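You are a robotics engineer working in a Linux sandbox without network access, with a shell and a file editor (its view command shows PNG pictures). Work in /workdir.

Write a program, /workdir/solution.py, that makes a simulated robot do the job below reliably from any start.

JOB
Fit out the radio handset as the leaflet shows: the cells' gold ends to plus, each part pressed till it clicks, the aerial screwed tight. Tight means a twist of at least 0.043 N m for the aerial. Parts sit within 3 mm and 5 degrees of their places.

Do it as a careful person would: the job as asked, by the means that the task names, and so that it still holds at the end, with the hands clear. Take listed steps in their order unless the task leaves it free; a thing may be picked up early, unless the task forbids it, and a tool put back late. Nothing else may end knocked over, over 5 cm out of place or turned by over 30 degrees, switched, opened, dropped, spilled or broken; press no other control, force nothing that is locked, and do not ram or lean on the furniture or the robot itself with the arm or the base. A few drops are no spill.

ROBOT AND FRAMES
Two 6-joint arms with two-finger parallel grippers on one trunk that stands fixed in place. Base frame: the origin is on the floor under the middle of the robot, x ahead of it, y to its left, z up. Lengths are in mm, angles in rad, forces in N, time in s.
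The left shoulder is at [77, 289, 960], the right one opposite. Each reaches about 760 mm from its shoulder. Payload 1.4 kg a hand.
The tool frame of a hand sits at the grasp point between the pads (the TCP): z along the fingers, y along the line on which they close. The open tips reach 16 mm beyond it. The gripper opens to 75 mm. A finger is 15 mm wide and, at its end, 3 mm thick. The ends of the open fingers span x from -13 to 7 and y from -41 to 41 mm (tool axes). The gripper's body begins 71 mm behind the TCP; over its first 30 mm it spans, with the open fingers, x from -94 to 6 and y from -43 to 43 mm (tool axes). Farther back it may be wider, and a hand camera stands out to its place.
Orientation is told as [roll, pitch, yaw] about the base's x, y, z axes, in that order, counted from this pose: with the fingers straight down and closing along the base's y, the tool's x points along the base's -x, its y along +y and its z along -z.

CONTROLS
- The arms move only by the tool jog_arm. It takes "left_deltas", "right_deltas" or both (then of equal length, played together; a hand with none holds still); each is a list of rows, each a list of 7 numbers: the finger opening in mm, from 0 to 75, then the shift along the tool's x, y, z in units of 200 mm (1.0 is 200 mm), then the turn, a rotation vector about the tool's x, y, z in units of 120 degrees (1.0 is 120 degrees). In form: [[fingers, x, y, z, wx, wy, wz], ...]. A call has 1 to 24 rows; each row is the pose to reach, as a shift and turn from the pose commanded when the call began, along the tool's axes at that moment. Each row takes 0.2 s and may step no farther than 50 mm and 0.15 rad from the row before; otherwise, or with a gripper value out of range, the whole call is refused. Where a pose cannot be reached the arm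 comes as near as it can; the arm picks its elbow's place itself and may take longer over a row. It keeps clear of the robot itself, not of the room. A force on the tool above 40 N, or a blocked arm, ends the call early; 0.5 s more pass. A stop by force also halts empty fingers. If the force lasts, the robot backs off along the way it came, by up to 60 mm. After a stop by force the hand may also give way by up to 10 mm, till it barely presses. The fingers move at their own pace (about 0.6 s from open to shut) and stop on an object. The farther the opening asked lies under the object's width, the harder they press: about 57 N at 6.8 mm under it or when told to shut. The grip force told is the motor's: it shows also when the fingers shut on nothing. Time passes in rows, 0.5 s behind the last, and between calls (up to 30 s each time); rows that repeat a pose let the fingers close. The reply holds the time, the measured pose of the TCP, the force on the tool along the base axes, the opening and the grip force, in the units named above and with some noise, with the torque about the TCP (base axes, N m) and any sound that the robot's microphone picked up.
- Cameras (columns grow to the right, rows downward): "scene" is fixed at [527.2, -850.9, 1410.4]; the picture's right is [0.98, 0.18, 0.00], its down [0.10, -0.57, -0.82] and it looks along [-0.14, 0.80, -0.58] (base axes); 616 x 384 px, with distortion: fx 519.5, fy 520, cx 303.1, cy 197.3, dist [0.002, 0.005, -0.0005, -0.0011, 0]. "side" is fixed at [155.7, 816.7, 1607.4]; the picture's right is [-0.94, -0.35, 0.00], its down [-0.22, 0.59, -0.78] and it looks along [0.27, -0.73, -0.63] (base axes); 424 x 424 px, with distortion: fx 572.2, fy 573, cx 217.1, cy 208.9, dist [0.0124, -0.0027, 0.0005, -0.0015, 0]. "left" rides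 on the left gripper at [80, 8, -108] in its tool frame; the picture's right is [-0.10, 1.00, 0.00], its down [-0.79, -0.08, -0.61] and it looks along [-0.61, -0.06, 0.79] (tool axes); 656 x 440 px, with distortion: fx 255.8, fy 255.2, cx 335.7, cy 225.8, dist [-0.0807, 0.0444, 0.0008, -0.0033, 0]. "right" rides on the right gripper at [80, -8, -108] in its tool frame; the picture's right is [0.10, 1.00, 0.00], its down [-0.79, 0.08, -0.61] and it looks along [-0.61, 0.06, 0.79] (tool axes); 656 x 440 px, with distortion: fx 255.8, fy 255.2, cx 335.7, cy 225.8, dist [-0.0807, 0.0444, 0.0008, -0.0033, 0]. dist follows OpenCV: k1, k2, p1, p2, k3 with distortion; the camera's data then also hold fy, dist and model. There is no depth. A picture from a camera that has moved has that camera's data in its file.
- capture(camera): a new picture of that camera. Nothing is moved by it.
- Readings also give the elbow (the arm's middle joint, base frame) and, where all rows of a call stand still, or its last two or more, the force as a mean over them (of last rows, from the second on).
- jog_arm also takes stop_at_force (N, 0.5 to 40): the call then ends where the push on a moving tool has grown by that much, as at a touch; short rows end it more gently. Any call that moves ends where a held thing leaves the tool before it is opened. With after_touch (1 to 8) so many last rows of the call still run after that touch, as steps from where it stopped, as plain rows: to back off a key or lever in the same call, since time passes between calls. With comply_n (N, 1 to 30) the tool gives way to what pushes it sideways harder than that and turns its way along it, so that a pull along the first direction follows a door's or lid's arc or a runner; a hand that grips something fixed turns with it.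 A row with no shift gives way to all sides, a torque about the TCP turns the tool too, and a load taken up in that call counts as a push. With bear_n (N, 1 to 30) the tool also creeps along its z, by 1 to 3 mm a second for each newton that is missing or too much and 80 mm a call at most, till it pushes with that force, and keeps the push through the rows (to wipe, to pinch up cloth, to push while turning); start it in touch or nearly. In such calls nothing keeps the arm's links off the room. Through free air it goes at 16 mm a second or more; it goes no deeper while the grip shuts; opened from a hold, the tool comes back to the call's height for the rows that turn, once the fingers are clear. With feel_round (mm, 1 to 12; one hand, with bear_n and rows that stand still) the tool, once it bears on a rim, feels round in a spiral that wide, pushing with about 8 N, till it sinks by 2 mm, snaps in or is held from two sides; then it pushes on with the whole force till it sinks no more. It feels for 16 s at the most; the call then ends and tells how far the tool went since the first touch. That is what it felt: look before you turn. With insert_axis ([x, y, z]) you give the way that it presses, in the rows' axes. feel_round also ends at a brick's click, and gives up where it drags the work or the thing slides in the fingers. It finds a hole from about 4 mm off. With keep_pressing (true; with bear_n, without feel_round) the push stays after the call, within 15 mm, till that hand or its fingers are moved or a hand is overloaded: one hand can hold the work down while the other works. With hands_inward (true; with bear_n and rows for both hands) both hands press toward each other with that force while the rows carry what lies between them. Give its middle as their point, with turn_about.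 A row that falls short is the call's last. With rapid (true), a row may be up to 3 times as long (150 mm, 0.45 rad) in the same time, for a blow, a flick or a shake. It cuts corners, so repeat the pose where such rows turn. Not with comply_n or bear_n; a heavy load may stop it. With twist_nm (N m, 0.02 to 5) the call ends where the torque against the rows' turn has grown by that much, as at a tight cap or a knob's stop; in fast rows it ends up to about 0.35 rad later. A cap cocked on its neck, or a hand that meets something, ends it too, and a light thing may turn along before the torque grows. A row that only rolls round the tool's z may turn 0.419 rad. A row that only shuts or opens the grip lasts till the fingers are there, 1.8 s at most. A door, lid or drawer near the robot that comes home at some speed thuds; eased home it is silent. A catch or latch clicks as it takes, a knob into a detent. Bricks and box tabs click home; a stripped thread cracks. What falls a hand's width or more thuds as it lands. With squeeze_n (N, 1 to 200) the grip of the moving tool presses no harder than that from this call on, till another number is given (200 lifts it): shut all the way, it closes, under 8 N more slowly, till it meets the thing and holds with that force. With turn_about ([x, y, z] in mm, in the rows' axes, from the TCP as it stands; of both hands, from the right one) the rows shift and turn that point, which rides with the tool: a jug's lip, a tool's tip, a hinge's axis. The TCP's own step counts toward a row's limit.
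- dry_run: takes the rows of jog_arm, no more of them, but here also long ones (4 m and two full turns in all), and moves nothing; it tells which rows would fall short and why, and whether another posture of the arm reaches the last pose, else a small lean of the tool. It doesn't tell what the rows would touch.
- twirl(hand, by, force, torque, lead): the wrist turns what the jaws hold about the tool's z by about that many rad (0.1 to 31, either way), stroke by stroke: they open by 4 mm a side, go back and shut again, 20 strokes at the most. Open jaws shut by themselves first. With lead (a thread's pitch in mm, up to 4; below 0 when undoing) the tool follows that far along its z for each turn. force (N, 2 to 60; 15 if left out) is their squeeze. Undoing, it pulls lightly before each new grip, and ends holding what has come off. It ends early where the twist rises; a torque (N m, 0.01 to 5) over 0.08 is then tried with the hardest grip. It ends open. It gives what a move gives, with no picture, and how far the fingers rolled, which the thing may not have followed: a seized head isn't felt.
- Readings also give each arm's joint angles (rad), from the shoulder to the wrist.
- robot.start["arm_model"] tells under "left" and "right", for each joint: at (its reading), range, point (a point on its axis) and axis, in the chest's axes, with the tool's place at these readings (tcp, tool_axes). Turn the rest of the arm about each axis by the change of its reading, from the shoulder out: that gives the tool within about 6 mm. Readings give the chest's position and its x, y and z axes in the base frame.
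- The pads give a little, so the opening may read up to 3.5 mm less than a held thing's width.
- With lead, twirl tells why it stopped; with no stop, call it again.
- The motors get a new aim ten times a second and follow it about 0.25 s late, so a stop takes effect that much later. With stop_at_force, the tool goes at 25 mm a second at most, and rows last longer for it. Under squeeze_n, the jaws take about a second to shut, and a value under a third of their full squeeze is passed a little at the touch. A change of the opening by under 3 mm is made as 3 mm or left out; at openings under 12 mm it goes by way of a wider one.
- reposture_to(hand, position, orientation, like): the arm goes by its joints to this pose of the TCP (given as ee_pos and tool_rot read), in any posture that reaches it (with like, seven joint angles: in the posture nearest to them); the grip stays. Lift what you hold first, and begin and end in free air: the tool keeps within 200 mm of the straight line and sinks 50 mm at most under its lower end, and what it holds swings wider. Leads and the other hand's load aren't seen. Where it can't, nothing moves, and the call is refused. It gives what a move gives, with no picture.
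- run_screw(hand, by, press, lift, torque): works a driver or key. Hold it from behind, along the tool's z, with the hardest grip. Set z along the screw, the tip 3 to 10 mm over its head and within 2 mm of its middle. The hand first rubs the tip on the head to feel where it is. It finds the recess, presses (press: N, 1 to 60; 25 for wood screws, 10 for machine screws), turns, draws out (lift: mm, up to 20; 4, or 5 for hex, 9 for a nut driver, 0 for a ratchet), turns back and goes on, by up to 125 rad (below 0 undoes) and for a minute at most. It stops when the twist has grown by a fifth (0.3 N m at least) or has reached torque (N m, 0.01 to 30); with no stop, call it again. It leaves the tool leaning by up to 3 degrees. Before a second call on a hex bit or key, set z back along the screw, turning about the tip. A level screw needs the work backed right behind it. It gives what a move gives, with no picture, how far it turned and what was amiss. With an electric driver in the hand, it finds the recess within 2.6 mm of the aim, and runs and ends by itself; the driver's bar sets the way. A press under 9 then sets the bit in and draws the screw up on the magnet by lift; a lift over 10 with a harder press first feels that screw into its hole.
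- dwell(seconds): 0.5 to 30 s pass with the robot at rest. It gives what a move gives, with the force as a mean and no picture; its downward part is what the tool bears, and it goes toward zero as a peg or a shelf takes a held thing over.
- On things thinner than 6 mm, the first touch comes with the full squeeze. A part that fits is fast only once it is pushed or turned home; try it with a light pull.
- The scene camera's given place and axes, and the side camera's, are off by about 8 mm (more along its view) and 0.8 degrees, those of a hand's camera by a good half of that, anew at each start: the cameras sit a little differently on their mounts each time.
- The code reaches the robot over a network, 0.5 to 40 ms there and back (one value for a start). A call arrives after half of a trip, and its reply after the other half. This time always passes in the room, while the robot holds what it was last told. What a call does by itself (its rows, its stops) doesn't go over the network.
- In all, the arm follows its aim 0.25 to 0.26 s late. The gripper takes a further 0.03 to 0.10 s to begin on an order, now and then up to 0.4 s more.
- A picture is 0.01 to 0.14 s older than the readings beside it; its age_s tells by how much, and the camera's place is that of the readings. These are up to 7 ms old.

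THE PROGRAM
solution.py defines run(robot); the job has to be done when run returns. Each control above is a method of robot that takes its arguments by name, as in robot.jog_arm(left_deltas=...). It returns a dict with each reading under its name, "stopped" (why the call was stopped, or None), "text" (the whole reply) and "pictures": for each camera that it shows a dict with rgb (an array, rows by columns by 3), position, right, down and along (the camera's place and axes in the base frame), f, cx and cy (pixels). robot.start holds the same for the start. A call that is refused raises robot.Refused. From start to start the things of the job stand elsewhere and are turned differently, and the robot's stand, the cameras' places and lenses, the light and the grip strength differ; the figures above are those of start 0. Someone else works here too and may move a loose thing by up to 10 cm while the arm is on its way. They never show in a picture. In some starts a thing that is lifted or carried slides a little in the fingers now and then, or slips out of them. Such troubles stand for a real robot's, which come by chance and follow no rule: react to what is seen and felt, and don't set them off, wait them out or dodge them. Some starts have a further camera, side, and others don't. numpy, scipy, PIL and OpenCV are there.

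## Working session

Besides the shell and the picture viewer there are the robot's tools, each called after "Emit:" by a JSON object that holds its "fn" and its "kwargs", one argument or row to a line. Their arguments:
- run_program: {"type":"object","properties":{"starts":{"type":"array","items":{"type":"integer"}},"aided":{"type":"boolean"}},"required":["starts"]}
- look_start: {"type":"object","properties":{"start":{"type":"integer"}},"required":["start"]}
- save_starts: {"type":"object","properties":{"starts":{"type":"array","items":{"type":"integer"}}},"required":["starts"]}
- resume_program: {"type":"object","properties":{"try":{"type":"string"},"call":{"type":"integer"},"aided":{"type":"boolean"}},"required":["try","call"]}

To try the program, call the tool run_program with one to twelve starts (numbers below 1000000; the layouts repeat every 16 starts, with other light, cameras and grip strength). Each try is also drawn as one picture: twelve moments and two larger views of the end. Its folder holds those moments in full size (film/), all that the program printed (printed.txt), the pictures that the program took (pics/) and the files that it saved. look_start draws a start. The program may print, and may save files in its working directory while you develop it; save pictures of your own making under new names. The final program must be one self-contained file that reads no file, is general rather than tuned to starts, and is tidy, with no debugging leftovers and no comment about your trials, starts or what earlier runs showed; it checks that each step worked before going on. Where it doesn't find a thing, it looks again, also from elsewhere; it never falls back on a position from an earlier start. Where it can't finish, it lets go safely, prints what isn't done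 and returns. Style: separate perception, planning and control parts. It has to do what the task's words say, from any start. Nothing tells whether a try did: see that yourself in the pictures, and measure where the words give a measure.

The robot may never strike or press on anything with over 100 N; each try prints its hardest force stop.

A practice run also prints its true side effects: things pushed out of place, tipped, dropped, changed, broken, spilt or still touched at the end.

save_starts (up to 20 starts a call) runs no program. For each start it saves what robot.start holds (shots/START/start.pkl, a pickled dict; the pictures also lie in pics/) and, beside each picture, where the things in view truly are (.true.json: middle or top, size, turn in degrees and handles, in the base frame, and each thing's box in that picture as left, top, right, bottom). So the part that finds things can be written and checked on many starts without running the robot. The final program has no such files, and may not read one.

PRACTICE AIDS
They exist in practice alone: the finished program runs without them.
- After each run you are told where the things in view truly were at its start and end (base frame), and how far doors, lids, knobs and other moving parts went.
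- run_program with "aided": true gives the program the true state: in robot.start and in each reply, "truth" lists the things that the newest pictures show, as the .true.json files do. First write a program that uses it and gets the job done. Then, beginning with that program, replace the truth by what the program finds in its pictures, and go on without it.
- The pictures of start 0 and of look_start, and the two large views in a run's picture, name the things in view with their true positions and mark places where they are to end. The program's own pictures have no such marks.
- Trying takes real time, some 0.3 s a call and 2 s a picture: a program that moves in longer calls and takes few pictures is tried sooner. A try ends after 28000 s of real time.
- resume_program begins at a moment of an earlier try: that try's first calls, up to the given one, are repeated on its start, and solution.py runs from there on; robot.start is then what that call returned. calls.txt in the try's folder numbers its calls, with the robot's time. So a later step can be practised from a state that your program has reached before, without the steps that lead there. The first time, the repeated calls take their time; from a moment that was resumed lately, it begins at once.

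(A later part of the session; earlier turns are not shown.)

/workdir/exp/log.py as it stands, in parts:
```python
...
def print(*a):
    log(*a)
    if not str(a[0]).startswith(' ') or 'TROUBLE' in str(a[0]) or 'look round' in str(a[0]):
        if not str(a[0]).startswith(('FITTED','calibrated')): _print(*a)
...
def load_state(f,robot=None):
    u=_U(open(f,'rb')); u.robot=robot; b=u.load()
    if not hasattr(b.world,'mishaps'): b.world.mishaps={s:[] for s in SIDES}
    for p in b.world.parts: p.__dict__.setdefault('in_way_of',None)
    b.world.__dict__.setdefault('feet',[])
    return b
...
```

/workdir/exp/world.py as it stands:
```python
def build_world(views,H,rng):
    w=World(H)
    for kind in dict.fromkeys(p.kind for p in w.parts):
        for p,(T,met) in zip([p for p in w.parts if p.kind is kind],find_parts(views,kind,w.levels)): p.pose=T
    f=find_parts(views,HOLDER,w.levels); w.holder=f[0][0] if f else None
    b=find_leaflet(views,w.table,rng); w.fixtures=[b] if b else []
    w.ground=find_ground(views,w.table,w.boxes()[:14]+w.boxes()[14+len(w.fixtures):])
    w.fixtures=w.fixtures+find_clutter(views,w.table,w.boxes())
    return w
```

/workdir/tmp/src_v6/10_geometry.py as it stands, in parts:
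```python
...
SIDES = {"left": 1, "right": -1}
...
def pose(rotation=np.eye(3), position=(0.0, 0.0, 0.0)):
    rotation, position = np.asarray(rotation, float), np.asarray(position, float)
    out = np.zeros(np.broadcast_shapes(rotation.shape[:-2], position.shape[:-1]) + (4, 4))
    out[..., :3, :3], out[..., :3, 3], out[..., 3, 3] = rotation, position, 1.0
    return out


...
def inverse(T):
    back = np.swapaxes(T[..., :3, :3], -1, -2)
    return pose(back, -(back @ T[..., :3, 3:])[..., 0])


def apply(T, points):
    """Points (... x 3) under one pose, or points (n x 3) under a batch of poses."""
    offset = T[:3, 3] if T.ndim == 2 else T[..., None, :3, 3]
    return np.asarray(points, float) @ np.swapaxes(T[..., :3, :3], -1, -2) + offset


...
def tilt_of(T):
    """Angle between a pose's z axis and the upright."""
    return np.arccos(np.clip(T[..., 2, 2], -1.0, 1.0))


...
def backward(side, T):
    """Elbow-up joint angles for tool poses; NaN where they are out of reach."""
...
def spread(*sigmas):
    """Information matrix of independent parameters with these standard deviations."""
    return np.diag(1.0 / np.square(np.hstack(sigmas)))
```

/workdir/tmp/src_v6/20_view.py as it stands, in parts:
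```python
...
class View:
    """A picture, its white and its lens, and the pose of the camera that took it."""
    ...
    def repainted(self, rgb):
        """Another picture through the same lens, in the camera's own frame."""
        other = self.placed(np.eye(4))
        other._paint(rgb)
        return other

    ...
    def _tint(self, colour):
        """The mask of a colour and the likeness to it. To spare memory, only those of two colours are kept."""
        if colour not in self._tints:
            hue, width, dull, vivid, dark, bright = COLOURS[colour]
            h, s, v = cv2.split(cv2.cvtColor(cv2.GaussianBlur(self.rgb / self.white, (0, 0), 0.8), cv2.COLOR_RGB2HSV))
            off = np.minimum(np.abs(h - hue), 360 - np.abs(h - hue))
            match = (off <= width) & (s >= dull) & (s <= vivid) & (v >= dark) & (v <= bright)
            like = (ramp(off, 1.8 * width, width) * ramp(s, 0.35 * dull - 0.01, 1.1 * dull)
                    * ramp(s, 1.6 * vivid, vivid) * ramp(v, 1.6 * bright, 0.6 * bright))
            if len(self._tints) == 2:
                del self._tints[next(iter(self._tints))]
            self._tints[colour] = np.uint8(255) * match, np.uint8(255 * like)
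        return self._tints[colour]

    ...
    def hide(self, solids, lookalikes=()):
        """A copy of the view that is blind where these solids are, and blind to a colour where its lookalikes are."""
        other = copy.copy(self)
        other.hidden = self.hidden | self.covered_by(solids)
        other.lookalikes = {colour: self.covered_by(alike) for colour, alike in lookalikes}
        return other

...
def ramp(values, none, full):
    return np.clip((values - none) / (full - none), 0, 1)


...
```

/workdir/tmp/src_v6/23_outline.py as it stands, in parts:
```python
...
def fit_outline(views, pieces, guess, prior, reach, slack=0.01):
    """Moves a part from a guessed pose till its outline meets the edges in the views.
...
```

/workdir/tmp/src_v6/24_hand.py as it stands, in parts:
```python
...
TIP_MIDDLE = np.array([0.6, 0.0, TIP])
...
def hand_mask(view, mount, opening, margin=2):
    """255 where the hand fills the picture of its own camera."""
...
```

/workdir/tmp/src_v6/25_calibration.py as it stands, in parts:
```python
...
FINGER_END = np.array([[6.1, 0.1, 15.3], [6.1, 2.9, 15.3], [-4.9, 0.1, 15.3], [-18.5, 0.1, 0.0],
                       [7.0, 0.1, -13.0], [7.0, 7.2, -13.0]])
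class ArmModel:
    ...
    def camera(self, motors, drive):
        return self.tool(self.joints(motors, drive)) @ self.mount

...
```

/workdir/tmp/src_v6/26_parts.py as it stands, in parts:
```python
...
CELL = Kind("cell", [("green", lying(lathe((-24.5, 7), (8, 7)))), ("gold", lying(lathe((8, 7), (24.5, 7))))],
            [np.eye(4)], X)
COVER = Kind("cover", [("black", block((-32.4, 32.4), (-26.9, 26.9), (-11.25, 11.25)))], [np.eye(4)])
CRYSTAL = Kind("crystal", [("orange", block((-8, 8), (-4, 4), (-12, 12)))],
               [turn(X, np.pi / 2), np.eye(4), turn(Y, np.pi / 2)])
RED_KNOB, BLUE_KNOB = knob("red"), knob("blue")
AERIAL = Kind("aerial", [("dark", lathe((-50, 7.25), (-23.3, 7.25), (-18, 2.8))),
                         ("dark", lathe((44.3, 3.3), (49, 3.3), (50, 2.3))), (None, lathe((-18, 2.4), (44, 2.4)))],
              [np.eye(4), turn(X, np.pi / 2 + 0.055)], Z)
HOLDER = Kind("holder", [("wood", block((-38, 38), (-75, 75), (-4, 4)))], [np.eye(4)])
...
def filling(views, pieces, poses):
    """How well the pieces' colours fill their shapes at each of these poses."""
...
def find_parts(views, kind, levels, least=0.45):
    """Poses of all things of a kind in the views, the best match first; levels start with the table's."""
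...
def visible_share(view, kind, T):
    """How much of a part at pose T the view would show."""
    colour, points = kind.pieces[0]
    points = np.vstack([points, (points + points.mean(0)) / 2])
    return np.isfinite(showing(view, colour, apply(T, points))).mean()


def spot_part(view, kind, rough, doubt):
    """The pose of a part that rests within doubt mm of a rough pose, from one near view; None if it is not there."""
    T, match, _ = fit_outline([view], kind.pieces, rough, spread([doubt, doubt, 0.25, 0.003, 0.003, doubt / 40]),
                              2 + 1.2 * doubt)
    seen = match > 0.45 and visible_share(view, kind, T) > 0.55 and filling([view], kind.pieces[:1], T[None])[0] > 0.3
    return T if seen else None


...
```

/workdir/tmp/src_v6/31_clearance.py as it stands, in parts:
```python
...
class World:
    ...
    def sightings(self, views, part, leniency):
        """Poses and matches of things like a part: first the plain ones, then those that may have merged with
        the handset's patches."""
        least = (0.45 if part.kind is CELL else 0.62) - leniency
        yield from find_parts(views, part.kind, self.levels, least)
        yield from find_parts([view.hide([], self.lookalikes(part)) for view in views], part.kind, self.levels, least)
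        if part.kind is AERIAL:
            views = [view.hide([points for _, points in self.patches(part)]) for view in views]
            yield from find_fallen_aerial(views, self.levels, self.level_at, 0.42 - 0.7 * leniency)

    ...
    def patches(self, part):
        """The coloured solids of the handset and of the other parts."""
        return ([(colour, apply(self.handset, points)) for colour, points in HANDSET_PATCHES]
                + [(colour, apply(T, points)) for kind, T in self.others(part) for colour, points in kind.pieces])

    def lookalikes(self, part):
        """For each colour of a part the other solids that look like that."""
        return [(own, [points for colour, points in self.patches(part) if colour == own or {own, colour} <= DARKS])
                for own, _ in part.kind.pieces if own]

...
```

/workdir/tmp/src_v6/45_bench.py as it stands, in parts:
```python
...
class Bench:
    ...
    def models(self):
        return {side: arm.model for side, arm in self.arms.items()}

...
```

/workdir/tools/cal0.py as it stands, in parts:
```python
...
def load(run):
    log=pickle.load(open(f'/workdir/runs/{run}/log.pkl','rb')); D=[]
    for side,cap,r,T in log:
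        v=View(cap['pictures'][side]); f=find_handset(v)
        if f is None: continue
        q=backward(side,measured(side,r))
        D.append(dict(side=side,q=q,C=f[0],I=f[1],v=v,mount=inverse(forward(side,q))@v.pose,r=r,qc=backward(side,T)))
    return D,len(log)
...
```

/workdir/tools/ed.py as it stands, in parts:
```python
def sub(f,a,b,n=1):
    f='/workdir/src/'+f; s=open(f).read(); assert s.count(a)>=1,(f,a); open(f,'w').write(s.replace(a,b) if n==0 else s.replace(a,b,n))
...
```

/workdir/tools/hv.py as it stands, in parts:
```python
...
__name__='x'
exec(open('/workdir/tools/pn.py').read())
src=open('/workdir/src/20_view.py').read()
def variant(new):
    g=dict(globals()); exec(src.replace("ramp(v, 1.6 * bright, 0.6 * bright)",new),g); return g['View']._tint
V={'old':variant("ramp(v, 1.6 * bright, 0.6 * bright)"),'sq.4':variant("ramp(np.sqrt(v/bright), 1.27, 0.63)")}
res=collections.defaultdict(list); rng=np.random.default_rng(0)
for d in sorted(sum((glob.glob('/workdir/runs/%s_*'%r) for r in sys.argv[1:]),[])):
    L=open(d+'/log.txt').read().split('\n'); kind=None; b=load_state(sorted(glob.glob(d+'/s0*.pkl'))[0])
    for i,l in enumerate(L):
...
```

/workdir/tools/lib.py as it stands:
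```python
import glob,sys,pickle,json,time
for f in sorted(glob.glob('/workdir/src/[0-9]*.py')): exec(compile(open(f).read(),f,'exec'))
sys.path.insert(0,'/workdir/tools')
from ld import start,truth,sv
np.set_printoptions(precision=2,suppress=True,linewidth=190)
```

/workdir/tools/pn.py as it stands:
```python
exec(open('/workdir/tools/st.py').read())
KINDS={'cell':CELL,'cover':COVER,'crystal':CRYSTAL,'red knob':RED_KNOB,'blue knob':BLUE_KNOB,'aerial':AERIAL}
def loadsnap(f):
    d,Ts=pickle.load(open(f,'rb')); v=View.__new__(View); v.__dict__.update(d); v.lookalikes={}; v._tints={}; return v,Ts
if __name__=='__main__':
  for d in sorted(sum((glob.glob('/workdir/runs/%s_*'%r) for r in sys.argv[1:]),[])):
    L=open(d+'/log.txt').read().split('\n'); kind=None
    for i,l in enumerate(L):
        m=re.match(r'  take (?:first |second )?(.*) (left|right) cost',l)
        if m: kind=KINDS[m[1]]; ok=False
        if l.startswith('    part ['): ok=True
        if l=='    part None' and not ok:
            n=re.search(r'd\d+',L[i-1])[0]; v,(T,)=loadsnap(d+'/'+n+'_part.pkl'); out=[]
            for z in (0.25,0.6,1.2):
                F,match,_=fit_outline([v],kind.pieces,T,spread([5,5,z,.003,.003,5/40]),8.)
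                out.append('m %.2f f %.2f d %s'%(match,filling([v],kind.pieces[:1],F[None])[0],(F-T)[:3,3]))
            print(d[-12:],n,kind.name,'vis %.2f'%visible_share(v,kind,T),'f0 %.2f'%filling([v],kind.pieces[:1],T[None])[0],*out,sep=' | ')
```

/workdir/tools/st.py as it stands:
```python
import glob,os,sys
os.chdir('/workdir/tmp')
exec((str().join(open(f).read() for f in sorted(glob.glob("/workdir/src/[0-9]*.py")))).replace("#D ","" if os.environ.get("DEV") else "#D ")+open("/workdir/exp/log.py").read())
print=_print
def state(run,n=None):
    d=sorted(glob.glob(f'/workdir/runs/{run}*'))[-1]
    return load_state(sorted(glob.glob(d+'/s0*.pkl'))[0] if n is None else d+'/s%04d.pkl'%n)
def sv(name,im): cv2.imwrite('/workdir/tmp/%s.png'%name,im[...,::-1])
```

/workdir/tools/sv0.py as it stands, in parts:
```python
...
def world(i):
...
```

```bash
cd /workdir && cat src/24_hand.py src/25_calibration.py; ls runs/052_start216/pics | head -8; cat runs/052_start216/pics/$(ls runs/052_start216/pics | grep json | sed -n 7p)
```

```text
# ======================================================================================
# Perception: the hand's own shape, in the tool's frame
# ======================================================================================

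TIP = 15.3
TIP_MIDDLE = np.array([0.6, 0.0, TIP])
# sections of a finger: z, x of its back and of its front, thickness
FINGER = np.array([[TIP, -4.9, 6.1, 2.9], [0.0, -18.5, 6.5, 5.0], [-13.0, -29.0, 7.0, 7.4], [-20.0, -35.0, 7.0, 9.8],
                   [-38.0, -55.0, 7.0, 17.0], [-55.0, -88.0, 7.0, 24.0], [-71.0, -90.0, 7.0, 24.5]])
PALM = block((-94, 8), (-47, 47), (-101, -60))


def hand_mask(view, mount, opening, margin=2):
    """255 where the hand fills the picture of its own camera."""
    mask = np.zeros_like(view.hidden)
    sections = [block((back, front), (opening / 2, opening / 2 + thick), (z,)) for z, back, front, thick in FINGER]
    solids = [np.vstack(pair) * (1, sign, 1) for pair in itertools.pairwise(sections) for sign in (1, -1)]
    for solid in solids + [PALM]:
        corners = view.pixels(apply(inverse(mount), solid))
        cv2.fillConvexPoly(mask, cv2.convexHull(np.int32(np.round(corners))), 255)
    mask[int(corners[:, 1].min()) + 60:] = 255
    return cv2.dilate(mask, np.ones((2 * margin + 1,) * 2, np.uint8))


# ======================================================================================
# Perception: where the hands truly are
# ======================================================================================

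BACKLASH = np.array([3.4, 1.0, 0.3, 0.8, 1.8, 1.1]) / 1000
WRIST_SAG = (0.0115, 0.0065)
STRETCH = 0.31
# the end of the finger on the tool's +y side, with y counted from its pad
FINGER_END = np.array([[6.1, 0.1, 15.3], [6.1, 2.9, 15.3], [-4.9, 0.1, 15.3], [-18.5, 0.1, 0.0],
                       [7.0, 0.1, -13.0], [7.0, 7.2, -13.0]])


class ArmModel:
    """Turns an arm's motor angles into the true poses of its tool and camera."""

    # how large the errors of the joints' zeros, of the camera's mount and of the arm's base tend to be
    DOUBTS = ([0.006, 0.012, 0.012, 0.05, 0.05, 0.06] + [4, 4, 4, 0.007, 0.007, 0.007]
              + [2.5, 2, 2, 0.012, 0.012, 1e-5])

    def __init__(self, side, told_mount, errors=np.zeros(18)):
        self.side, self.told_mount, self.errors, self.zeros = side, told_mount, errors, errors[..., :6]
        self.mount = told_mount @ twist(errors[..., 6:12])
        # with the fingers straight down, the tool's place reads about right whatever the wrist's errors
        down, foot = np.array([0, 0, 1, 1, 1, 0]) * np.pi / 2, pose(position=ARM_BASE * (1, SIDES[side], 1))
        self.offset = (forward(side, down) - forward(side, down + self.zeros * (0, 0, 0, 1, 1, 1)))[..., :3, 3]
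        self.base = pose(position=self.offset) @ foot @ twist(errors[..., 12:]) @ inverse(foot)

    @staticmethod
    def bending(q, drive):
        """How far the links lie from their motors, which last drove them in these directions."""
        pitch, swing = q[..., 1:4].sum(-1, keepdims=True), q[..., 4:5]
        sag = WRIST_SAG[0] * np.sin(pitch) * np.eye(6)[3] - WRIST_SAG[1] * np.cos(pitch) * np.cos(swing) * np.eye(6)[4]
        return sag - BACKLASH * drive

    def shortened(self, q, share):
        """The posture drawn in by a share of the offset that the arm cannot make good near its full stretch."""
        length, straight = UPPER_ARM + np.hypot(*FOREARM), np.arctan2(FOREARM[1], FOREARM[0])
        span = length * np.cos((q[..., 2] - straight) / 2)
        beyond = self.offset[..., 0] * np.cos(q[..., 0]) - SIDES[self.side] * self.offset[..., 1] * np.sin(q[..., 0])
        span = span - share * np.maximum(beyond - STRETCH * (length + 7 - span), 0)
        bend = straight + 2 * np.arccos(np.minimum(span / length, 1)) - q[..., 2]
        return q + bend[..., None] * (0, -0.49, 1, -0.51, 0, 0)

    def joints(self, motors, drive):
        return self.shortened(motors, 1.0) + self.zeros + self.bending(motors, drive)

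    def motors(self, joints, drive=0.0):
        return self.shortened(joints - self.zeros - self.bending(joints, drive), -1 / (1 - STRETCH))

    def tool(self, joints):
        return self.base @ forward(self.side, joints)

    def camera(self, motors, drive):
        return self.tool(self.joints(motors, drive)) @ self.mount

    def solve(self, tool):
        return backward(self.side, inverse(self.base) @ tool)

    def room(self, joints):
        return joint_room(self.motors(joints))


# a posture, and the camera's pose toward the handset with the information on it
Sighting = collections.namedtuple("Sighting", "side motors drive camera information")


def weigher(information, sigmas):
    """Matrix that scales an error to standard deviations, given further independent noise."""
    gains, axes = np.linalg.eigh(information * np.outer(sigmas, sigmas))
    return np.sqrt(np.abs(gains) / (1 + np.abs(gains)))[:, None] * axes.T / sigmas


def measure_mount(views, mount, opening):
    """The tool's pose in its camera's frame by the finger ends in the views, and the information on it."""
    view = views[0].repainted(np.sort([view.rgb for view in views], axis=0)[round(0.7 * (len(views) - 1))])
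    finger = FINGER_END + (0, opening / 2, 0)
    tool, met, information = fit_outline([view], [("black", finger), ("black", finger * (1, -1, 1))],
                                         inverse(mount), spread([5] * 3, [0.01] * 3), 8)
    return (tool, information) if met > 0.4 else None


def sight_handset(shots):
    return [Sighting(side, motors, drive, *found) for side, motors, drive, view in shots
            if (found := find_handset(view))]


def mean_handset(models, sightings, table=None):
    """The pose of the handset, flat on the table, on which the sightings agree."""
    poses = np.array([models[s.side].camera(s.motors, s.drive) @ inverse(s.camera) for s in sightings])
    x, y, z = np.median(poses[:, :3, 3], 0)
    return shift(x, y, table or z) @ turn(Z, np.angle(np.exp(1j * heading_of(poses)).sum()))


def calibrate(models, sightings, fingers):
    """Fits the arms' errors to their views of the handset and of their own fingers.

    Returns the new models, the handset's pose and the typical misfit in standard deviations."""
    rough = mean_handset(models, sightings)
    sightings = [s._replace(information=weigher(s.information, [0.3] * 3 + [0.001] * 3)) for s in sightings]

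    def unpack(xs):
        handset = rough @ pose(position=xs[..., :3]) @ turn(Z, xs[..., 3])
        return handset, {side: ArmModel(side, models[side].told_mount, xs[..., 4 + 18 * k:22 + 18 * k])
                         for k, side in enumerate(SIDES)}

    def residuals(xs):
        (handset, fitted), out = unpack(xs[:, None]), []
        for side, model in fitted.items():
            if seen := [np.array(column) for column in zip(*(s[1:] for s in sightings if s.side == side))]:
                misfit = untwist(inverse(handset @ seen[2]) @ model.camera(*seen[:2]))
                out.append(seen[3] @ misfit[..., None])
            if fingers.get(side):
                tool, information = fingers[side]
                misfit = untwist(pose(position=-tool[:3, 3]) @ inverse(pose(tool[:3, :3]) @ model.mount))
                out.append(misfit @ weigher(information, [0.15] * 3 + [0.003] * 3).T)
        return np.hstack([errors.reshape(len(xs), -1) for errors in out])

    sigmas = np.array([50, 50, 50, 0.2] + 2 * ArmModel.DOUBTS)
    x, _, errors = robust_fit(residuals, 0 * sigmas, 1e-4 * sigmas, spread(sigmas), rounds=12)
    handset, fitted = unpack(x)
    return fitted, handset, np.percentile(np.abs(errors), 80)


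def place_handset(view, camera, information, rough, table, doubt):
    """The pose of the handset in the frame of a view, from the camera's pose toward it and from
    its lying flat on the table within doubt mm of a rough pose."""
    weights = weigher(information, [0.02] * 3 + [1e-4] * 3)
    rough = shift(*rough[:2, 3], table) @ turn(Z, heading_of(rough))

    def residuals(xs):
        return untwist(inverse(rough @ twist(xs) @ camera) @ view.pose) @ weights.T

    prior = spread([doubt, doubt, 0.8, 0.006, 0.006, doubt / 120])
    first = untwist(inverse(rough) @ view.pose @ inverse(camera))
    return rough @ twist(robust_fit(residuals, first, [0.01] * 3 + [1e-4] * 3, prior, rounds=5)[0])


000_left.json
000_left.png
000_right.json
000_right.png
000_scene.json
000_scene.png
000_side.json
000_side.png
{"position": [228.7, -157.6, 1074.4], "right": [-0.1009, 0.9949, -0.0011], "down": [0.7915, 0.081, 0.6058], "along": [0.6029, 0.0603, -0.7956], "f": 255.8, "cx": 335.7, "cy": 225.8, "fy": 255.2, "dist": [-0.0807, 0.0444, 0.0008, -0.0033, 0], "model": "radial", "age_s": 0.047}
```

```bash
cd /workdir && cat > tools/fv.py <<'EOF'
import sys,json
__name__='x'
exec(open('/workdir/tools/pn.py').read())
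src=open('/workdir/src/20_view.py').read()
def variant(new):
    g=dict(globals()); exec(src.replace("ramp(v, 1.6 * bright, 0.6 * bright)",new),g); return g['View']._tint
V={'old':variant("ramp(v, 1.6 * bright, 0.6 * bright)"),'sq.4':variant("ramp(np.sqrt(v/bright), 1.27, 0.63)")}
np.set_printoptions(precision=2)
for d in sorted(sum((glob.glob('/workdir/runs/%s_*'%r) for r in sys.argv[1:]),[])):
    b=load_state(sorted(glob.glob(d+'/s0*.pkl'))[0]); line=[]
    for side in SIDES:
        fs=sorted(glob.glob(d+'/pics/*_%s.png'%side))[1:15]
        pics=[dict(json.load(open(f[:-3]+'json')),rgb=cv2.imread(f)[...,::-1]) for f in fs]
        views=[View(p) for p in pics]; out=[]
        for k,f in V.items():
            View._tint=f
            view = views[0].repainted(np.sort([view.rgb for view in views], axis=0)[round(0.7 * (len(views) - 1))])
            finger = FINGER_END + (0, 75 / 2, 0)
            tool, met, information = fit_outline([view], [("black", finger), ("black", finger * (1, -1, 1))], inverse(b.models[side].told_mount), spread([5] * 3, [0.01] * 3), 8)
            out.append((met,apply(tool,TIP_MIDDLE)))
        line+=['%.2f %.2f d %.2f'%(out[0][0],out[1][0],np.linalg.norm(out[0][1]-out[1][1]))]
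    print(d[-12:],*line,sep=' | ')
EOF
python3 tools/fv.py 047 049 052
```

```text
/047_start20 | 0.43 0.43 d 0.00 | 0.46 0.46 d 0.01
/047_start21 | 0.44 0.44 d 0.00 | 0.45 0.45 d 0.00
/047_start22 | 0.44 0.44 d 0.00 | 0.46 0.46 d 0.00
/047_start23 | 0.42 0.42 d 0.01 | 0.42 0.42 d 0.00
/047_start24 | 0.44 0.44 d 0.00 | 0.43 0.43 d 0.01
/047_start38 | 0.44 0.44 d 0.00 | 0.44 0.44 d 0.00
/047_start54 | 0.45 0.45 d 0.01 | 0.46 0.46 d 0.00
/047_start60 | 0.46 0.46 d 0.00 | 0.44 0.44 d 0.00
049_start118 | 0.45 0.45 d 0.11 | 0.46 0.46 d 0.00
049_start134 | 0.43 0.43 d 0.01 | 0.43 0.43 d 0.00
/049_start33 | 0.45 0.45 d 0.00 | 0.46 0.46 d 0.00
/049_start34 | 0.45 0.45 d 0.00 | 0.46 0.46 d 0.01
/049_start36 | 0.44 0.44 d 0.00 | 0.44 0.44 d 0.00
/049_start37 | 0.44 0.44 d 0.01 | 0.42 0.42 d 0.00
/049_start39 | 0.43 0.43 d 0.00 | 0.44 0.44 d 0.09
/049_start40 | 0.46 0.46 d 0.00 | 0.45 0.45 d 0.01
/049_start48 | 0.42 0.42 d 0.00 | 0.48 0.48 d 0.01
/049_start86 | 0.44 0.44 d 0.01 | 0.42 0.42 d 0.01
052_start208 | 0.42 0.42 d 0.00 | 0.44 0.44 d 0.00
052_start209 | 0.46 0.46 d 0.00 | 0.45 0.45 d 0.00
052_start210 | 0.45 0.45 d 0.00 | 0.42 0.42 d 0.00
052_start211 | 0.44 0.44 d 0.00 | 0.45 0.45 d 0.00
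052_start212 | 0.45 0.45 d 0.00 | 0.44 0.44 d 0.00
052_start213 | 0.44 0.44 d 0.00 | 0.44 0.44 d 0.01
052_start214 | 0.45 0.45 d 0.00 | 0.44 0.44 d 0.00
052_start215 | 0.41 0.41 d 0.00 | 0.46 0.46 d 0.00
052_start216 | 0.46 0.46 d 0.00 | 0.45 0.45 d 0.00
052_start217 | 0.42 0.42 d 0.00 | 0.45 0.45 d 0.00
```

```bash
cd /workdir && grep -h calibrated runs/04[4-9]*/log.txt runs/052*/log.txt | grep -c False; cat > tmp/e.py <<'EOF'
exec(open('/workdir/tools/ed.py').read())
sub('20_view.py',"ramp(v, 1.6 * bright, 0.6 * bright)","ramp(np.sqrt(v / bright), 1.27, 0.63)")
sub('25_calibration.py',"if met > 0.4 else","if met > 0.3 else")
sub('26_parts.py',"""    seen = match > 0.45 and visible_share(view, kind, T) > 0.55 and filling([view], kind.pieces[:1], T[None])[0] > 0.3
""","""    seen = visible_share(view, kind, T) > 0.55 and match + 0.4 * filling([view], kind.pieces[:1], T[None])[0] > 0.65
""")
EOF
python3 tmp/e.py && cat src/21_handset.py src/27_room.py; cat tools/pf3.py | head -40
```

```text
0
# ======================================================================================
# Perception: the handset. Its frame lies on the table under its middle, with x toward the
# blue stick and y toward the aerial.
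# ======================================================================================

FACE = 30.0
RINGS = {"red": np.array([-60.0, -8.0, FACE]), "blue": np.array([60.0, -8.0, FACE])}
RING_PLACES = np.array(list(RINGS.values()))
RING_RADIUS = 18.92
RING_TINT = {"red": np.float32([1.0, -0.5, -0.5]), "blue": np.float32([-0.8, -0.2, 1.0])}
# text, middle, width and height of the lettering on the face
WORDS = (("CRYSTAL", -40.16, 28.29, 30.3, 4.9), ("AERIAL", -0.28, 25.28, 26.9, 5.1),
         ("TWIN", 32.98, 40.17, 20.8, 5.9), ("STICK", 58.73, 40.21, 24.4, 5.9),
         ("DRIVE", -60.28, -35.75, 22.6, 5.4), ("TURN", 59.55, -35.80, 20.8, 5.5))
# where a letter's ink begins and ends, and where the next letter begins, in hundredths of the type's size
LETTERS = dict(A=(2, 70, 72), C=(4, 70, 72), D=(7, 68, 72), E=(7, 63, 67), I=(7, 21, 28), K=(7, 71, 72),
               L=(7, 58, 61), N=(7, 65, 72), R=(7, 70, 72), S=(3, 63, 67), T=(1, 60, 61), U=(6, 66, 72),
               V=(1, 66, 67), W=(0, 94, 94), Y=(2, 65, 67))
KERNING = dict(RY=4, TA=7)
PRINT_STEP = 0.4


def face_grid(x, y, columns, rows):
    """Points of the face in a patch of so many steps to each side of (x, y)."""
    u, v = np.meshgrid(np.arange(-columns, columns + 1), np.arange(rows, -rows - 1, -1))
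    return np.stack([x + PRINT_STEP * u, y + PRINT_STEP * v, np.full(u.shape, FACE)], -1)


@functools.cache
def lettering(text, width, height):
    """The ink of a word of this size, with a small border round it."""
    sheet, at = np.zeros((150, 100 * len(text) + 80), np.uint8), 40
    for index, letter in enumerate(text):
        glyph = cv2.putText(np.zeros((140, 160), np.uint8), letter, (20, 115), cv2.FONT_HERSHEY_SIMPLEX, 4, 255, 16)
        (left, top, wide, high), (begin, end, advance) = cv2.boundingRect(glyph), LETTERS[letter]
        sheet[40:110, at + begin:at + end] |= cv2.resize(glyph[top:top + high, left:left + wide], (end - begin, 70))
        at += advance - KERNING.get(text[index:index + 2], 0)
    left, top, wide, high = cv2.boundingRect(sheet)
    grid = face_grid(0, 0, int((width / 2 + 1.5) / PRINT_STEP), int((height / 2 + 1.2) / PRINT_STEP))
    return View.sample(cv2.GaussianBlur(np.float32(sheet / 255), (0, 0), 2.5),
                       grid[..., :2] * (wide / width, -high / height) + (left + wide / 2 - 0.5, top + high / 2 - 0.5))


def match_ink(grey, seen, pattern):
    """For each place of a pattern in a patch: how well it matches the thin dark marks where the patch is seen,
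    and the share of its ink that is seen."""
    def total(image, weights):
        return cv2.matchTemplate(image, weights, cv2.TM_CCORR)

    ground = cv2.morphologyEx(grey, cv2.MORPH_CLOSE, np.ones((9, 9), np.uint8))
    ink, ones = seen * (ground - grey), np.ones_like(pattern)
    area, marks, shown = total(seen, ones) + 1, total(ink, ones), total(seen, pattern)
    power = (total(ink ** 2, ones) - marks ** 2 / area) * (total(seen, pattern ** 2) - shown ** 2 / area)
    return (total(ink, pattern) - marks * shown / area) / np.sqrt(np.abs(power) + 1e-3), shown / pattern.sum()


def find_words(view, to_camera, reach):
    """Places on the face and pixels of the words that show, at least in part, within reach mm of where they should."""
    places, pixels, margin = [], [], int(reach / PRINT_STEP) + 2
    for text, x, y, width, height in WORDS:
        pattern = lettering(text, width, height)
        face = face_grid(x, y, pattern.shape[1] // 2 + margin, pattern.shape[0] // 2 + margin)
        grid = view.pixels(apply(to_camera, face))
        zoom = [np.linalg.norm(np.diff(grid, axis=a), axis=-1).mean() for a in (1, 0)]
        seen = np.float32(view.inside(grid, 1) & (view.sample(view.hidden, grid) == 0))
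        if min(zoom) < 0.16 or not seen[margin:-margin, margin:-margin].any():
            continue
        pattern = cv2.GaussianBlur(pattern, (0, 0), 0.8 / zoom[0], sigmaY=0.8 / zoom[1])
        pattern = cv2.morphologyEx(pattern, cv2.MORPH_TOPHAT, np.ones((9, 9), np.uint8))
        score, share = match_ink(view.colours(grid).mean(-1), seen, pattern)
        _, best, _, (column, row) = cv2.minMaxLoc(score * (share * width > 12))
        if best > max(0.6, 0.76 - 0.5 * min(zoom)) and 0 < column < 2 * margin and 0 < row < 2 * margin:
            du = column + peak_offset(*score[row, column - 1:column + 2]) - margin
            dv = row + peak_offset(*score[row - 1:row + 2, column]) - margin
            places.append(face[margin:-margin, margin:-margin][seen[margin:-margin, margin:-margin] > 0].mean(0))
            pixels.append(view.pixels(apply(to_camera, places[-1] + (du * PRINT_STEP, -dv * PRINT_STEP, 0))))
    return np.reshape(places, (-1, 3)), np.reshape(pixels, (-1, 2))


def find_ring_edges(view, to_camera, reach):
    """Places, pixels and outward directions in the picture of points on the coloured rings' rims."""
    angles = np.linspace(0, 2 * np.pi, 32, endpoint=False)
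    spokes = np.stack([np.cos(angles), np.sin(angles), 0 * angles], -1)
    radii = RING_RADIUS + np.arange(-reach - 2.4, reach + 2.5, 0.2)
    rows, found = np.arange(len(angles)), []
    for colour, middle in RINGS.items():
        grid = view.pixels(apply(to_camera, middle + spokes[:, None] * radii[:, None]))
        rgb = ndimage.gaussian_filter1d(view.colours(grid), 2.5, axis=1)
        tint, grey = rgb @ RING_TINT[colour], rgb.min(-1)
        fall = -np.gradient(tint, axis=1)
        at = 12 + fall[:, 12:-12].argmax(1)
        inner, outer = tint[rows, at - 10], tint[rows, at + 10]
        good = ((inner - outer > 0.12) & (outer < 0.5 * inner) & (grey[rows, at + 10] > 1.2 * grey[rows, at - 10])
                & (at > 12) & (at < len(radii) - 13) & view.inside(grid).all(1)
                & (view.sample(view.hidden, grid)[rows, at] == 0))
        radius = radii[at] + 0.2 * peak_offset(*(fall[rows, at + k] for k in (-1, 0, 1)))
        places = middle + RING_RADIUS * spokes
        along = view.pixels(apply(to_camera, places + np.cross(Z, spokes))) - view.pixels(apply(to_camera, places))
        found.append(np.hstack([places, view.pixels(apply(to_camera, middle + radius[:, None] * spokes)),
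                                unit(along[:, ::-1] * (1, -1))])[good])
    return np.split(np.vstack(found), (3, 5), axis=1)


def track_handset(view, camera, doubt, least=12):
    """Refines a camera's pose in the handset's frame, which may be off by doubt mm.

    Returns the pose and the information on its twist, or None if too little of the face shows:
    a point of a ring counts one toward the least that is needed, a word six."""
    prior, x = spread([2 * doubt] * 3, [doubt / 100] * 3), np.zeros(6)
    for reach in (doubt, max(doubt / 2, 2.5), 2.0, 1.5):
        to_camera = inverse(camera @ twist(x))
        words, word_pixels = find_words(view, to_camera, reach)
        rim, rim_pixels, outward = find_ring_edges(view, to_camera, reach)
        if 6 * len(words) + len(rim) < 0.75 * least:
            return None

        def residuals(xs):
            shown = view.pixels(apply(inverse(camera @ twist(xs)), np.vstack([words, rim])))
            return np.hstack([(shown[:, :len(words)] - word_pixels).reshape(len(xs), -1) / 0.25,
                              ((shown[:, len(words):] - rim_pixels) * outward).sum(-1) / 0.5])

        x, information, errors = robust_fit(residuals, x, [0.01] * 3 + [1e-4] * 3, prior)
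    words_met = (np.abs(errors[:2 * len(words)]).reshape(-1, 2).max(1) < 3).sum()
    rim_met = (np.abs(errors[2 * len(words):]) < 2).sum()
    if words_met < 1 or 6 * words_met + rim_met < max(least, 0.6 * (6 * len(words) + len(rim))):
        return None
    return camera @ twist(x), information


def ring_blobs(view, colour):
    """Middle pixels and long radii of the blobs of a colour that surround something dark."""
    mask = view.mask(colour)
    blobs = []
    for contour in cv2.findContours(mask, cv2.RETR_EXTERNAL, cv2.CHAIN_APPROX_NONE)[0]:
        hull = cv2.convexHull(contour)
        if len(hull) >= 6 and cv2.contourArea(hull) > 80:
            filled = cv2.fillConvexPoly(np.zeros_like(mask), hull, 1) > 0
            if 0.2 < mask[filled].mean() / 255 < 0.85:
                middle, axes, _ = cv2.fitEllipse(hull)
                blobs.append((middle, max(axes) / 2))
    return blobs


def find_handset(view):
    """Searches the whole picture; returns what track_handset does, for a handset that lies flat."""
    for (red, red_size), (blue, blue_size) in itertools.product(ring_blobs(view, "red"), ring_blobs(view, "blue")):
        rays = view.rays([red, blue]) @ view.pose[:3, :3].T
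        if unit(rays)[:, 2].max() > -0.25:
            continue
        rays /= -rays[:, 2:]
        span = rays[1] - rays[0]
        rays *= np.linalg.norm(RINGS["blue"] - RINGS["red"]) / max(np.linalg.norm(span), 1e-6)
        radii = np.array([red_size, blue_size]) * (rays @ view.pose[:3, 2]) / view.focal[0]
        if (np.abs(np.log(radii / RING_RADIUS)) > 0.45).any():
            continue
        handset = (pose(position=view.pose[:3, 3] + rays[0]) @ turn(Z, np.arctan2(span[1], span[0]))
                   @ pose(position=-RINGS["red"]))
        found = track_handset(view, inverse(handset) @ view.pose, 7.0, 26)
        if found and tilt_of(view.pose @ inverse(found[0])) < 0.2:
            return found
    return None


# ======================================================================================
# Perception: what else stands on the table
# ======================================================================================

Box = collections.namedtuple("Box", "pose half")


def spanned(T, *spans):
    """The box with these spans along the axes of a pose."""
    spans = np.array(spans, float)
    return Box(T @ pose(position=spans.mean(1)), np.ptp(spans, axis=1) / 2)


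def textured_points(views):
    """Places of the marks that two views have in common."""
    sift, matcher, marked, points = cv2.SIFT_create(700), cv2.BFMatcher(), [], [np.zeros((0, 3))]
    for view in views:
        rows = slice(np.flatnonzero(view.hidden.min(1) == 0).max(initial=0) + 20)
        grey = np.uint8(np.clip(200 * (view.rgb[rows] / view.white).mean(-1), 0, 255))
        marks, looks = sift.detectAndCompute(grey, ~view.hidden[rows])
        if len(marks) > 2:
            marked.append((view.pose[:3, 3], unit(view.rays([m.pt for m in marks]) @ view.pose[:3, :3].T), looks))
    for (eye, rays, looks), (other_eye, other_rays, other_looks) in itertools.combinations(marked, 2):
        pairs = np.array([(a.queryIdx, a.trainIdx) for a, b in matcher.knnMatch(looks, other_looks, k=2)
                          if a.distance < 0.75 * b.distance], int).reshape(-1, 2)
        u, v, base = rays[pairs[:, 0]], other_rays[pairs[:, 1]], other_eye - eye
        cosine = (u * v).sum(1)
        sine2 = np.maximum(1 - cosine ** 2, 1e-9)
        near, far = (u @ base - cosine * (v @ base)) / sine2, (cosine * (u @ base) - v @ base) / sine2
        first, second = eye + near[:, None] * u, other_eye + far[:, None] * v
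        good = (sine2 > 0.03) & (np.minimum(near, far) > 80) & (near < 800) & (np.linalg.norm(first - second, axis=1) < 5)
        points.append((first + second)[good] / 2)
    return np.vstack(points)


def find_leaflet(views, table, rng):
    """A box round the print on the leaflet that leans back behind the parts, or None if none shows."""
    points = textured_points(views)
    points = points[(points[:, 2] > table + 12) & (points[:, 2] < table + 320)]
    points = points[np.unique(np.round(points / 6), axis=0, return_index=True)[1]]
    if len(points) < 30:
        return None
    corners = points[rng.integers(len(points), size=(3, 3000))]
    normals = unit(np.cross(corners[1] - corners[0], corners[2] - corners[0]))
    levels = (normals * corners[0]).sum(1)
    support = np.array([(np.abs(points @ normal - level) < 4).sum() for normal, level in zip(normals, levels)])
    support *= np.linalg.norm(normals[:, :2], axis=1) > 0.7
    if support.max() < max(30, 0.1 * len(points)):
        return None
    near = np.abs(points @ normals[support.argmax()] - levels[support.argmax()]) < 4
    for _ in range(3):
        middle = points[near].mean(0)
        normal = np.linalg.svd(points[near] - middle, full_matrices=False)[2][2]
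        near = np.abs((points - middle) @ normal) < 5
    normal = normal * np.sign(normal[2])
    along = unit(np.cross(Z, normal))
    up = np.cross(normal, along)
    left, right = np.percentile((points[near] - middle) @ along, (1, 99))
    foot = pose(np.column_stack([along, up, normal]), middle + up * (table - middle[2]) / up[2])
    return spanned(foot, (left, right), (0, 320), (-80, 3))


def paleness(views, height, step):
    """A grid over the table at some height, and the share of the views that show its points pale."""
    xs, ys = np.arange(100, 850, step), np.arange(-800, 600, step)
    grid = np.stack([*np.meshgrid(xs, ys, indexing="ij"), np.full((len(xs), len(ys)), height)], -1)
    pale = np.array([showing(view, "pale", grid) for view in views])
    return grid, np.where(np.isfinite(pale).sum(0) > 2, mean_seen(pale, 0), np.nan)


def within(points, boxes, margin):
    return np.any([(np.abs(apply(inverse(box.pose), points)) <= box.half + margin).all(-1) for box in boxes], 0)


def find_clutter(views, table, known):
    """Boxes round the low things that are not among the known boxes."""
    grid, pale = paleness(views, table + 10, 5.0)
    labels, count = ndimage.label(ndimage.binary_opening((pale < 0.17) & ~within(grid, known, 14), np.ones((3, 3))))
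    boxes = []
    for label in range(1, count + 1):
        middle, size, angle = cv2.minAreaRect(np.float32(grid[labels == label][:, :2]))
        if max(size) < 170:
            boxes.append(Box(shift(*middle, table + 18) @ turn(Z, np.radians(angle)), np.append(size, 28) / 2 + 4))
    return boxes


def find_ground(views, table, feet):
    """Points of the table top that lie well away from its edges. Since a pale wall may look like more table,
    only points between the feet of things that stand on it count."""
    grid, pale = paleness(views, table, 10.0)
    hull = cv2.convexHull(np.float32(feet[:, :2]))
    inside = np.reshape([cv2.pointPolygonTest(hull, p, True) for p in grid[..., :2].reshape(-1, 2).tolist()], pale.shape)
    top = ndimage.binary_fill_holes((pale > 0.6) | (inside > 0))
    return grid[(ndimage.distance_transform_edt(top, sampling=10.0) > 45) & (inside > 15)]


exec(open('/workdir/tools/sv0.py').read())
for i in map(int,sys.argv[1:]):
    m,H,V,d=recal(i); w,_=world(i); out=''; t0=time.time()
    for k in (CELL,COVER,CRYSTAL,RED_KNOB,BLUE_KNOB,AERIAL,HOLDER):
        old=[p.pose for p in w.parts if p.kind is k] or [w.holder]; f=find_parts(V,k,w.levels,0.3); out+=' |'+k.name[:3]
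        for j,(T,met) in enumerate(f[:len(old)+1]):
            dd=min(np.linalg.norm((T-o)[:3,3]) for o in old); out+=' %.2f'%met+('(%.1f)'%dd if j<len(old) else 'x')
    print(i,'%.0fs'%(time.time()-t0),out,flush=True)
```

```bash
cd /workdir && cat tools/sv0.py; (timeout 560 python3 tools/pf3.py 0 1 2 3 4 5 6 7 > tmp/o1.txt 2>&1 & timeout 560 python3 tools/pf3.py 8 9 10 11 12 13 14 15 > tmp/o2.txt 2>&1; wait); cat tmp/o1.txt tmp/o2.txt
```

```text
exec(open('/workdir/tools/lib.py').read())
def mkview(d):
    v=View.__new__(View); v.__dict__.update(d); v._paint(v.rgb)
    if 'hidden' in d: v.hidden=d['hidden']
    return v
def u8(rgb): return (np.clip(rgb/1.25,0,1)**.8*255).astype(np.uint8)
def survey(i):
    d=pickle.load(open(sorted(glob.glob(f'/workdir/runs/*_start{i}/survey.pkl'))[-1],'rb'))
    d['views']={s:[mkview(x[0]) for x in d['shots'][s]] for s in SIDES}; return d
def montage(ims,n,s=1,name='a'):
    ims=[cv2.resize(m,None,fx=s,fy=s,interpolation=cv2.INTER_AREA if s<1 else cv2.INTER_CUBIC) for m in ims]; ims+=[ims[0]*0]*(-len(ims)%n)
    sv(name,np.vstack([np.hstack(ims[k:k+n]) for k in range(0,len(ims),n)]))

def crop(v,T,pcs,size=150):
    c=v.project(apply(T,np.vstack([p for _,p in pcs]))); m=((c.min(0)+c.max(0))/2); h=np.ptp(c,axis=0).max()/2+8; z=size/(2*h)
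    M=np.array([[z,0,-(m[0]-h)*z],[0,z,-(m[1]-h)*z]]); im=cv2.warpAffine(u8(v.rgb),M,(size,size),flags=cv2.INTER_CUBIC)
    for col,pl,px,o in outline(v,T,pcs):
        e=edge_offsets(v,col,px,o,3)
        for p,k in zip(px,e): cv2.circle(im,tuple((M@np.r_[p,1]).round().astype(int).tolist()),1,(0,255,0) if abs(k)<1.3 else (255,0,255) if k!=k else (255,255,0),-1)
    return im
exec(open('/workdir/exp/world.py').read())
import os
def recal(i):
    d=survey(i); models={s:ArmModel(s,d['models'][s][0],np.r_[d['models'][s][1],np.zeros(6)][:18]) for s in SIDES}; S=[Sighting(s,*x[-4:]) for s in SIDES for x in d['seen'][s]]
    shots=[(s,v,q,dr) for s in SIDES for v,(_,q,dr) in zip(d['views'][s],d['shots'][s])]; F={}
    for s in SIDES:
        F[s]=measure_mount(d['views'][s],models[s].told_mount,75.)
    m,H,mis=calibrate(models,S,F)
    for s,v,q,dr in shots: v.pose=m[s].camera(q,dr); v.hidden=hand_mask(v,m[s].mount,75.)
    return m,H,[v for _,v,_,_ in shots],d
def world(i):
    f=f'/workdir/tmp/world{i}.pkl'
    if not os.path.exists(f):
        m,H,V,d=recal(i); w=build_world(V,H,np.random.default_rng(0))
        pickle.dump(dict(H=H,models={s:(m[s].told_mount,m[s].errors,d['models'][s][2]) for s in m},parts=[p.pose for p in w.parts],holder=w.holder,fixtures=[tuple(b) for b in w.fixtures],ground=w.ground),open(f,'wb'))
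    d=pickle.load(open(f,'rb')); w=World(d['H']); w.holder=d['holder']; w.fixtures=[Box(*b) for b in d['fixtures']]; w.ground=d['ground']
    for p,T in zip(w.parts,d['parts']): p.pose=T
    return w,{s:ArmModel(s,*d['models'][s][:2]) for s in SIDES}
Traceback (most recent call last):
  File "/workdir/tools/pf3.py", line 3, in <module>
    m,H,V,d=recal(i); w,_=world(i); out=''; t0=time.time()
            ~~~~~^^^
  File "<string>", line 24, in recal
  File "<string>", line 8, in survey
IndexError: list index out of range
Traceback (most recent call last):
  File "/workdir/tools/pf3.py", line 3, in <module>
    m,H,V,d=recal(i); w,_=world(i); out=''; t0=time.time()
            ~~~~~^^^
  File "<string>", line 24, in recal
  File "<string>", line 8, in survey
IndexError: list index out of range
```

```bash
cd /workdir && cat > tools/sw.py <<'EOF'
import sys,json
_n=__name__; __name__='x'
exec(open('/workdir/tools/pn.py').read())
def survey_views(d):
    b=load_state(sorted(glob.glob(d+'/s0*.pkl'))[0]); V=[]
    for side in SIDES:
        m=b.models[side]
        for f in sorted(glob.glob(d+'/pics/*_%s.png'%side))[1:15]:
            v=View(dict(json.load(open(f[:-3]+'json')),rgb=cv2.imread(f)[...,::-1]),np.median(b.arms[side].whites,0))
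            q=backward(side,v.pose@inverse(m.told_mount)); v.pose=m.camera(q,np.zeros(6)); v.hidden=hand_mask(v,m.mount,75.); V.append(v)
    return b,V
if _n=='__main__':
  for d in sorted(sum((glob.glob('/workdir/runs/%s*'%r) for r in sys.argv[1:]),[])):
    b,V=survey_views(d); w=b.world; out=''; t0=time.time()
    for k in (CELL,COVER,CRYSTAL,RED_KNOB,BLUE_KNOB,AERIAL,HOLDER):
        old=[p.pose for p in w.parts if p.kind is k] or [w.holder]; f=find_parts(V,k,w.levels,0.3); out+=' |'+k.name[:3]
        for j,(T,met) in enumerate(f[:len(old)+1]):
            dd=min([np.linalg.norm((T-o)[:3,3]) for o in old if o is not None]+[99]); out+=' %.2f'%met+(('(%.1f)'%dd if dd>1.5 else '') if j<len(old) else 'x')
    print(d[-4:],'%.0fs'%(time.time()-t0),out,flush=True)
EOF
(timeout 570 python3 tools/sw.py 049 > tmp/o1.txt 2>&1 & timeout 570 python3 tools/sw.py 052 > tmp/o2.txt 2>&1; wait); cat tmp/o1.txt tmp/o2.txt
```

```text
t118 18s  |cel 0.85(1.6) 0.63(2.1) |cov 0.87(1.9) 0.34x |cry 0.98 |red 0.99 |blu 1.00 |aer 0.95 |hol 0.94
t134 16s  |cel 0.78 0.55(2.2) |cov 0.96(1.5) 0.40x |cry 0.99 |red 1.00 |blu 1.00 |aer 0.98(1.5) 0.53x |hol 0.97
rt33 20s  |cel 0.90 0.87 |cov 0.88 0.37x |cry 0.99 |red 1.00 0.52x |blu 1.00 |aer 0.98 0.33x |hol 0.88
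rt34 15s  |cel 0.85 0.74 |cov 0.98 |cry 1.00 |red 1.00 0.35x |blu 0.99 |aer 0.87(1.8) 0.33x |hol 0.97 0.46x
rt36 17s  |cel 0.85 0.61(2.0) |cov 0.85(2.4) 0.38x |cry 0.92 |red 1.00 |blu 1.00(1.7) |aer 0.79 |hol 0.89
rt37 18s  |cel 0.91 0.87 |cov 0.90 0.33x |cry 0.99 |red 1.00 |blu 1.00 |aer 0.98 |hol 0.96 0.44x
rt39 18s  |cel 0.86 0.75 |cov 0.94 0.39x |cry 1.00 |red 1.00 |blu 0.98 |aer 0.92 0.61x |hol 0.96
rt40 18s  |cel 0.88 0.80 |cov 0.88 0.38x |cry 0.97 |red 1.00 |blu 0.95 |aer 0.99 |hol 0.76 0.30x
rt48 17s  |cel 0.78 0.70 |cov 0.96 0.36x |cry 0.96 |red 1.00 |blu 0.99 |aer 0.95 0.52x |hol 0.94 0.34x
rt86 20s  |cel 0.78 0.59(1.6) |cov 0.89(2.1) 0.60x |cry 0.98 |red 1.00 |blu 1.00 |aer 0.97(1.6) |hol 0.95
t208 20s  |cel 0.75(1.6) 0.72 |cov 0.95 0.38x |cry 1.00 |red 1.00 |blu 0.99 |aer 0.92 0.53x |hol 0.94 0.34x
t209 18s  |cel 0.89 0.86 |cov 0.93 0.39x |cry 0.99 |red 1.00 |blu 1.00 |aer 0.98 |hol 0.87
t210 17s  |cel 0.83 0.73 |cov 1.00 0.32x |cry 0.99 |red 1.00 0.45x |blu 0.99 |aer 0.73 |hol 0.97 0.44x
t211 20s  |cel 0.86 0.66 |cov 1.00 0.38x |cry 1.00 |red 0.99 0.32x |blu 1.00 |aer 0.94 0.38x |hol 0.97 0.37x
t212 19s  |cel 0.80 0.62(1.7) |cov 0.96 0.37x |cry 0.99 |red 1.00 |blu 0.90(2.7) |aer 0.87 |hol 0.86
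t213 16s  |cel 0.92 0.79 |cov 0.83 0.30x |cry 0.99 |red 1.00 |blu 1.00 |aer 0.99 |hol 0.95
t214 17s  |cel 0.82 0.62(2.0) |cov 0.94 0.35x |cry 0.98 |red 1.00 |blu 1.00 |aer 0.95 |hol 0.94
t215 18s  |cel 0.88 0.72 |cov 0.96(2.1) 0.34x |cry 1.00 |red 1.00 |blu 0.99 |aer 1.00 0.65x |hol 0.95
t216 21s  |cel 0.87 0.85 |cov 0.94 0.35x |cry 0.99 |red 1.00 |blu 0.96 |aer 0.98 0.40x |hol 0.88 0.47x
t217 17s  |cel 0.83 0.83 |cov 0.99 0.36x |cry 1.00 |red 1.00 |blu 0.97 |aer 0.90(1.5) 0.45x |hol 0.94
```

```bash
cd /workdir && cat > tmp/t4.py <<'EOF'
__name__='y'
exec(open('/workdir/tools/sw.py').read())
for r,k in (('052_start215',AERIAL),('049_start39',AERIAL),('049_start86',COVER),('049_start134',AERIAL),('052_start208',AERIAL),('049_start33',RED_KNOB)):
    b,V=survey_views('/workdir/runs/'+r); print(r,k.name,[(T[:3,3],round(float(np.degrees(tilt_of(T)))),round(float(m),2)) for T,m in find_parts(V,k,b.world.levels,.4)])
EOF
python3 tmp/t4.py
```

```text
052_start215 aerial [(array([ 526.6, -132.8,  798.5]), 0, 1.0), (array([ 585.2, -140.4,  746.5]), 93, 0.65)]
049_start39 aerial [(array([ 525.9, -131.6,  798.3]), 0, 0.92), (array([ 584.3, -139.5,  746.4]), 93, 0.61)]
049_start86 cover [(array([679.8,  84.7, 749.8]), 0, 0.89), (array([781.1, -27.4, 791.5]), 6, 0.6)]
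049_start134 aerial [(array([589.6, -49.5, 797.5]), 0, 0.98), (array([ 610.4, -668.9,  758.7]), 95, 0.53)]
052_start208 aerial [(array([ 484.8, -199.8,  797.4]), 0, 0.92), (array([ 541.5, -219.8,  744.9]), 93, 0.53)]
049_start33 red knob [(array([386.9, 287.5, 748.4]), 0, 1.0), (array([ 416.0, -600.0,  748.4]), 180, 0.52)]
```

```bash
cd /workdir && cat > tmp/e.py <<'EOF'
exec(open('/workdir/tools/ed.py').read())
sub('31_clearance.py','''        """Poses and matches of things like a part: first the plain ones, then those that may have merged with
        the handset's patches."""
        least = (0.45 if part.kind is CELL else 0.62) - leniency
        yield from find_parts(views, part.kind, self.levels, least)
''','''        """Poses and matches of things like a part: first the plain ones, then those that may have merged with
        their lookalikes. A cell could pass for the aerial's base, so that is never sought among its lookalikes."""
        least = (0.45 if part.kind is CELL else 0.62) - leniency
        if part.kind is not AERIAL:
            yield from find_parts(views, part.kind, self.levels, least)
''')
EOF
python3 tmp/e.py; cat > tmp/t4.py <<'EOF'
__name__='y'
exec(open('/workdir/tools/sw.py').read())
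for d in sorted(glob.glob('/workdir/runs/%s*'%sys.argv[1])):
    b,V=survey_views(d); w=b.world; p=w.parts[6]
    print(d[-4:],[(np.round(np.linalg.norm((T-p.pose)[:3,3]),1).item(),round(float(m),2)) for T,m in find_parts([v.hide([],w.lookalikes(p)) for v in V],AERIAL,w.levels,.4)],flush=True)
EOF
(timeout 570 python3 tmp/t4.py 049 > tmp/o1.txt 2>&1 & timeout 570 python3 tmp/t4.py 052 > tmp/o2.txt 2>&1; wait); cat tmp/o1.txt tmp/o2.txt; tools/mk.sh dev
```

```text
t118 [(1.2, 0.95)]
t134 [(1.5, 0.98), (622.0, 0.53)]
rt33 [(0.6, 0.98)]
rt34 [(1.8, 0.87)]
rt36 [(0.5, 0.79)]
rt37 [(0.8, 0.98)]
rt39 [(0.9, 0.92)]
rt40 [(0.9, 0.99)]
rt48 [(0.9, 0.96)]
rt86 [(1.6, 0.97)]
t208 [(1.1, 0.94)]
t209 [(0.3, 0.98)]
t210 [(1.1, 0.73)]
t211 [(0.7, 0.98)]
t212 [(1.5, 0.87)]
t213 [(0.6, 0.99)]
t214 [(1.3, 0.95)]
t215 [(1.4, 1.0)]
t216 [(0.4, 0.98), (572.5, 0.4)]
t217 [(1.5, 0.9)]
2580 solution.py
```

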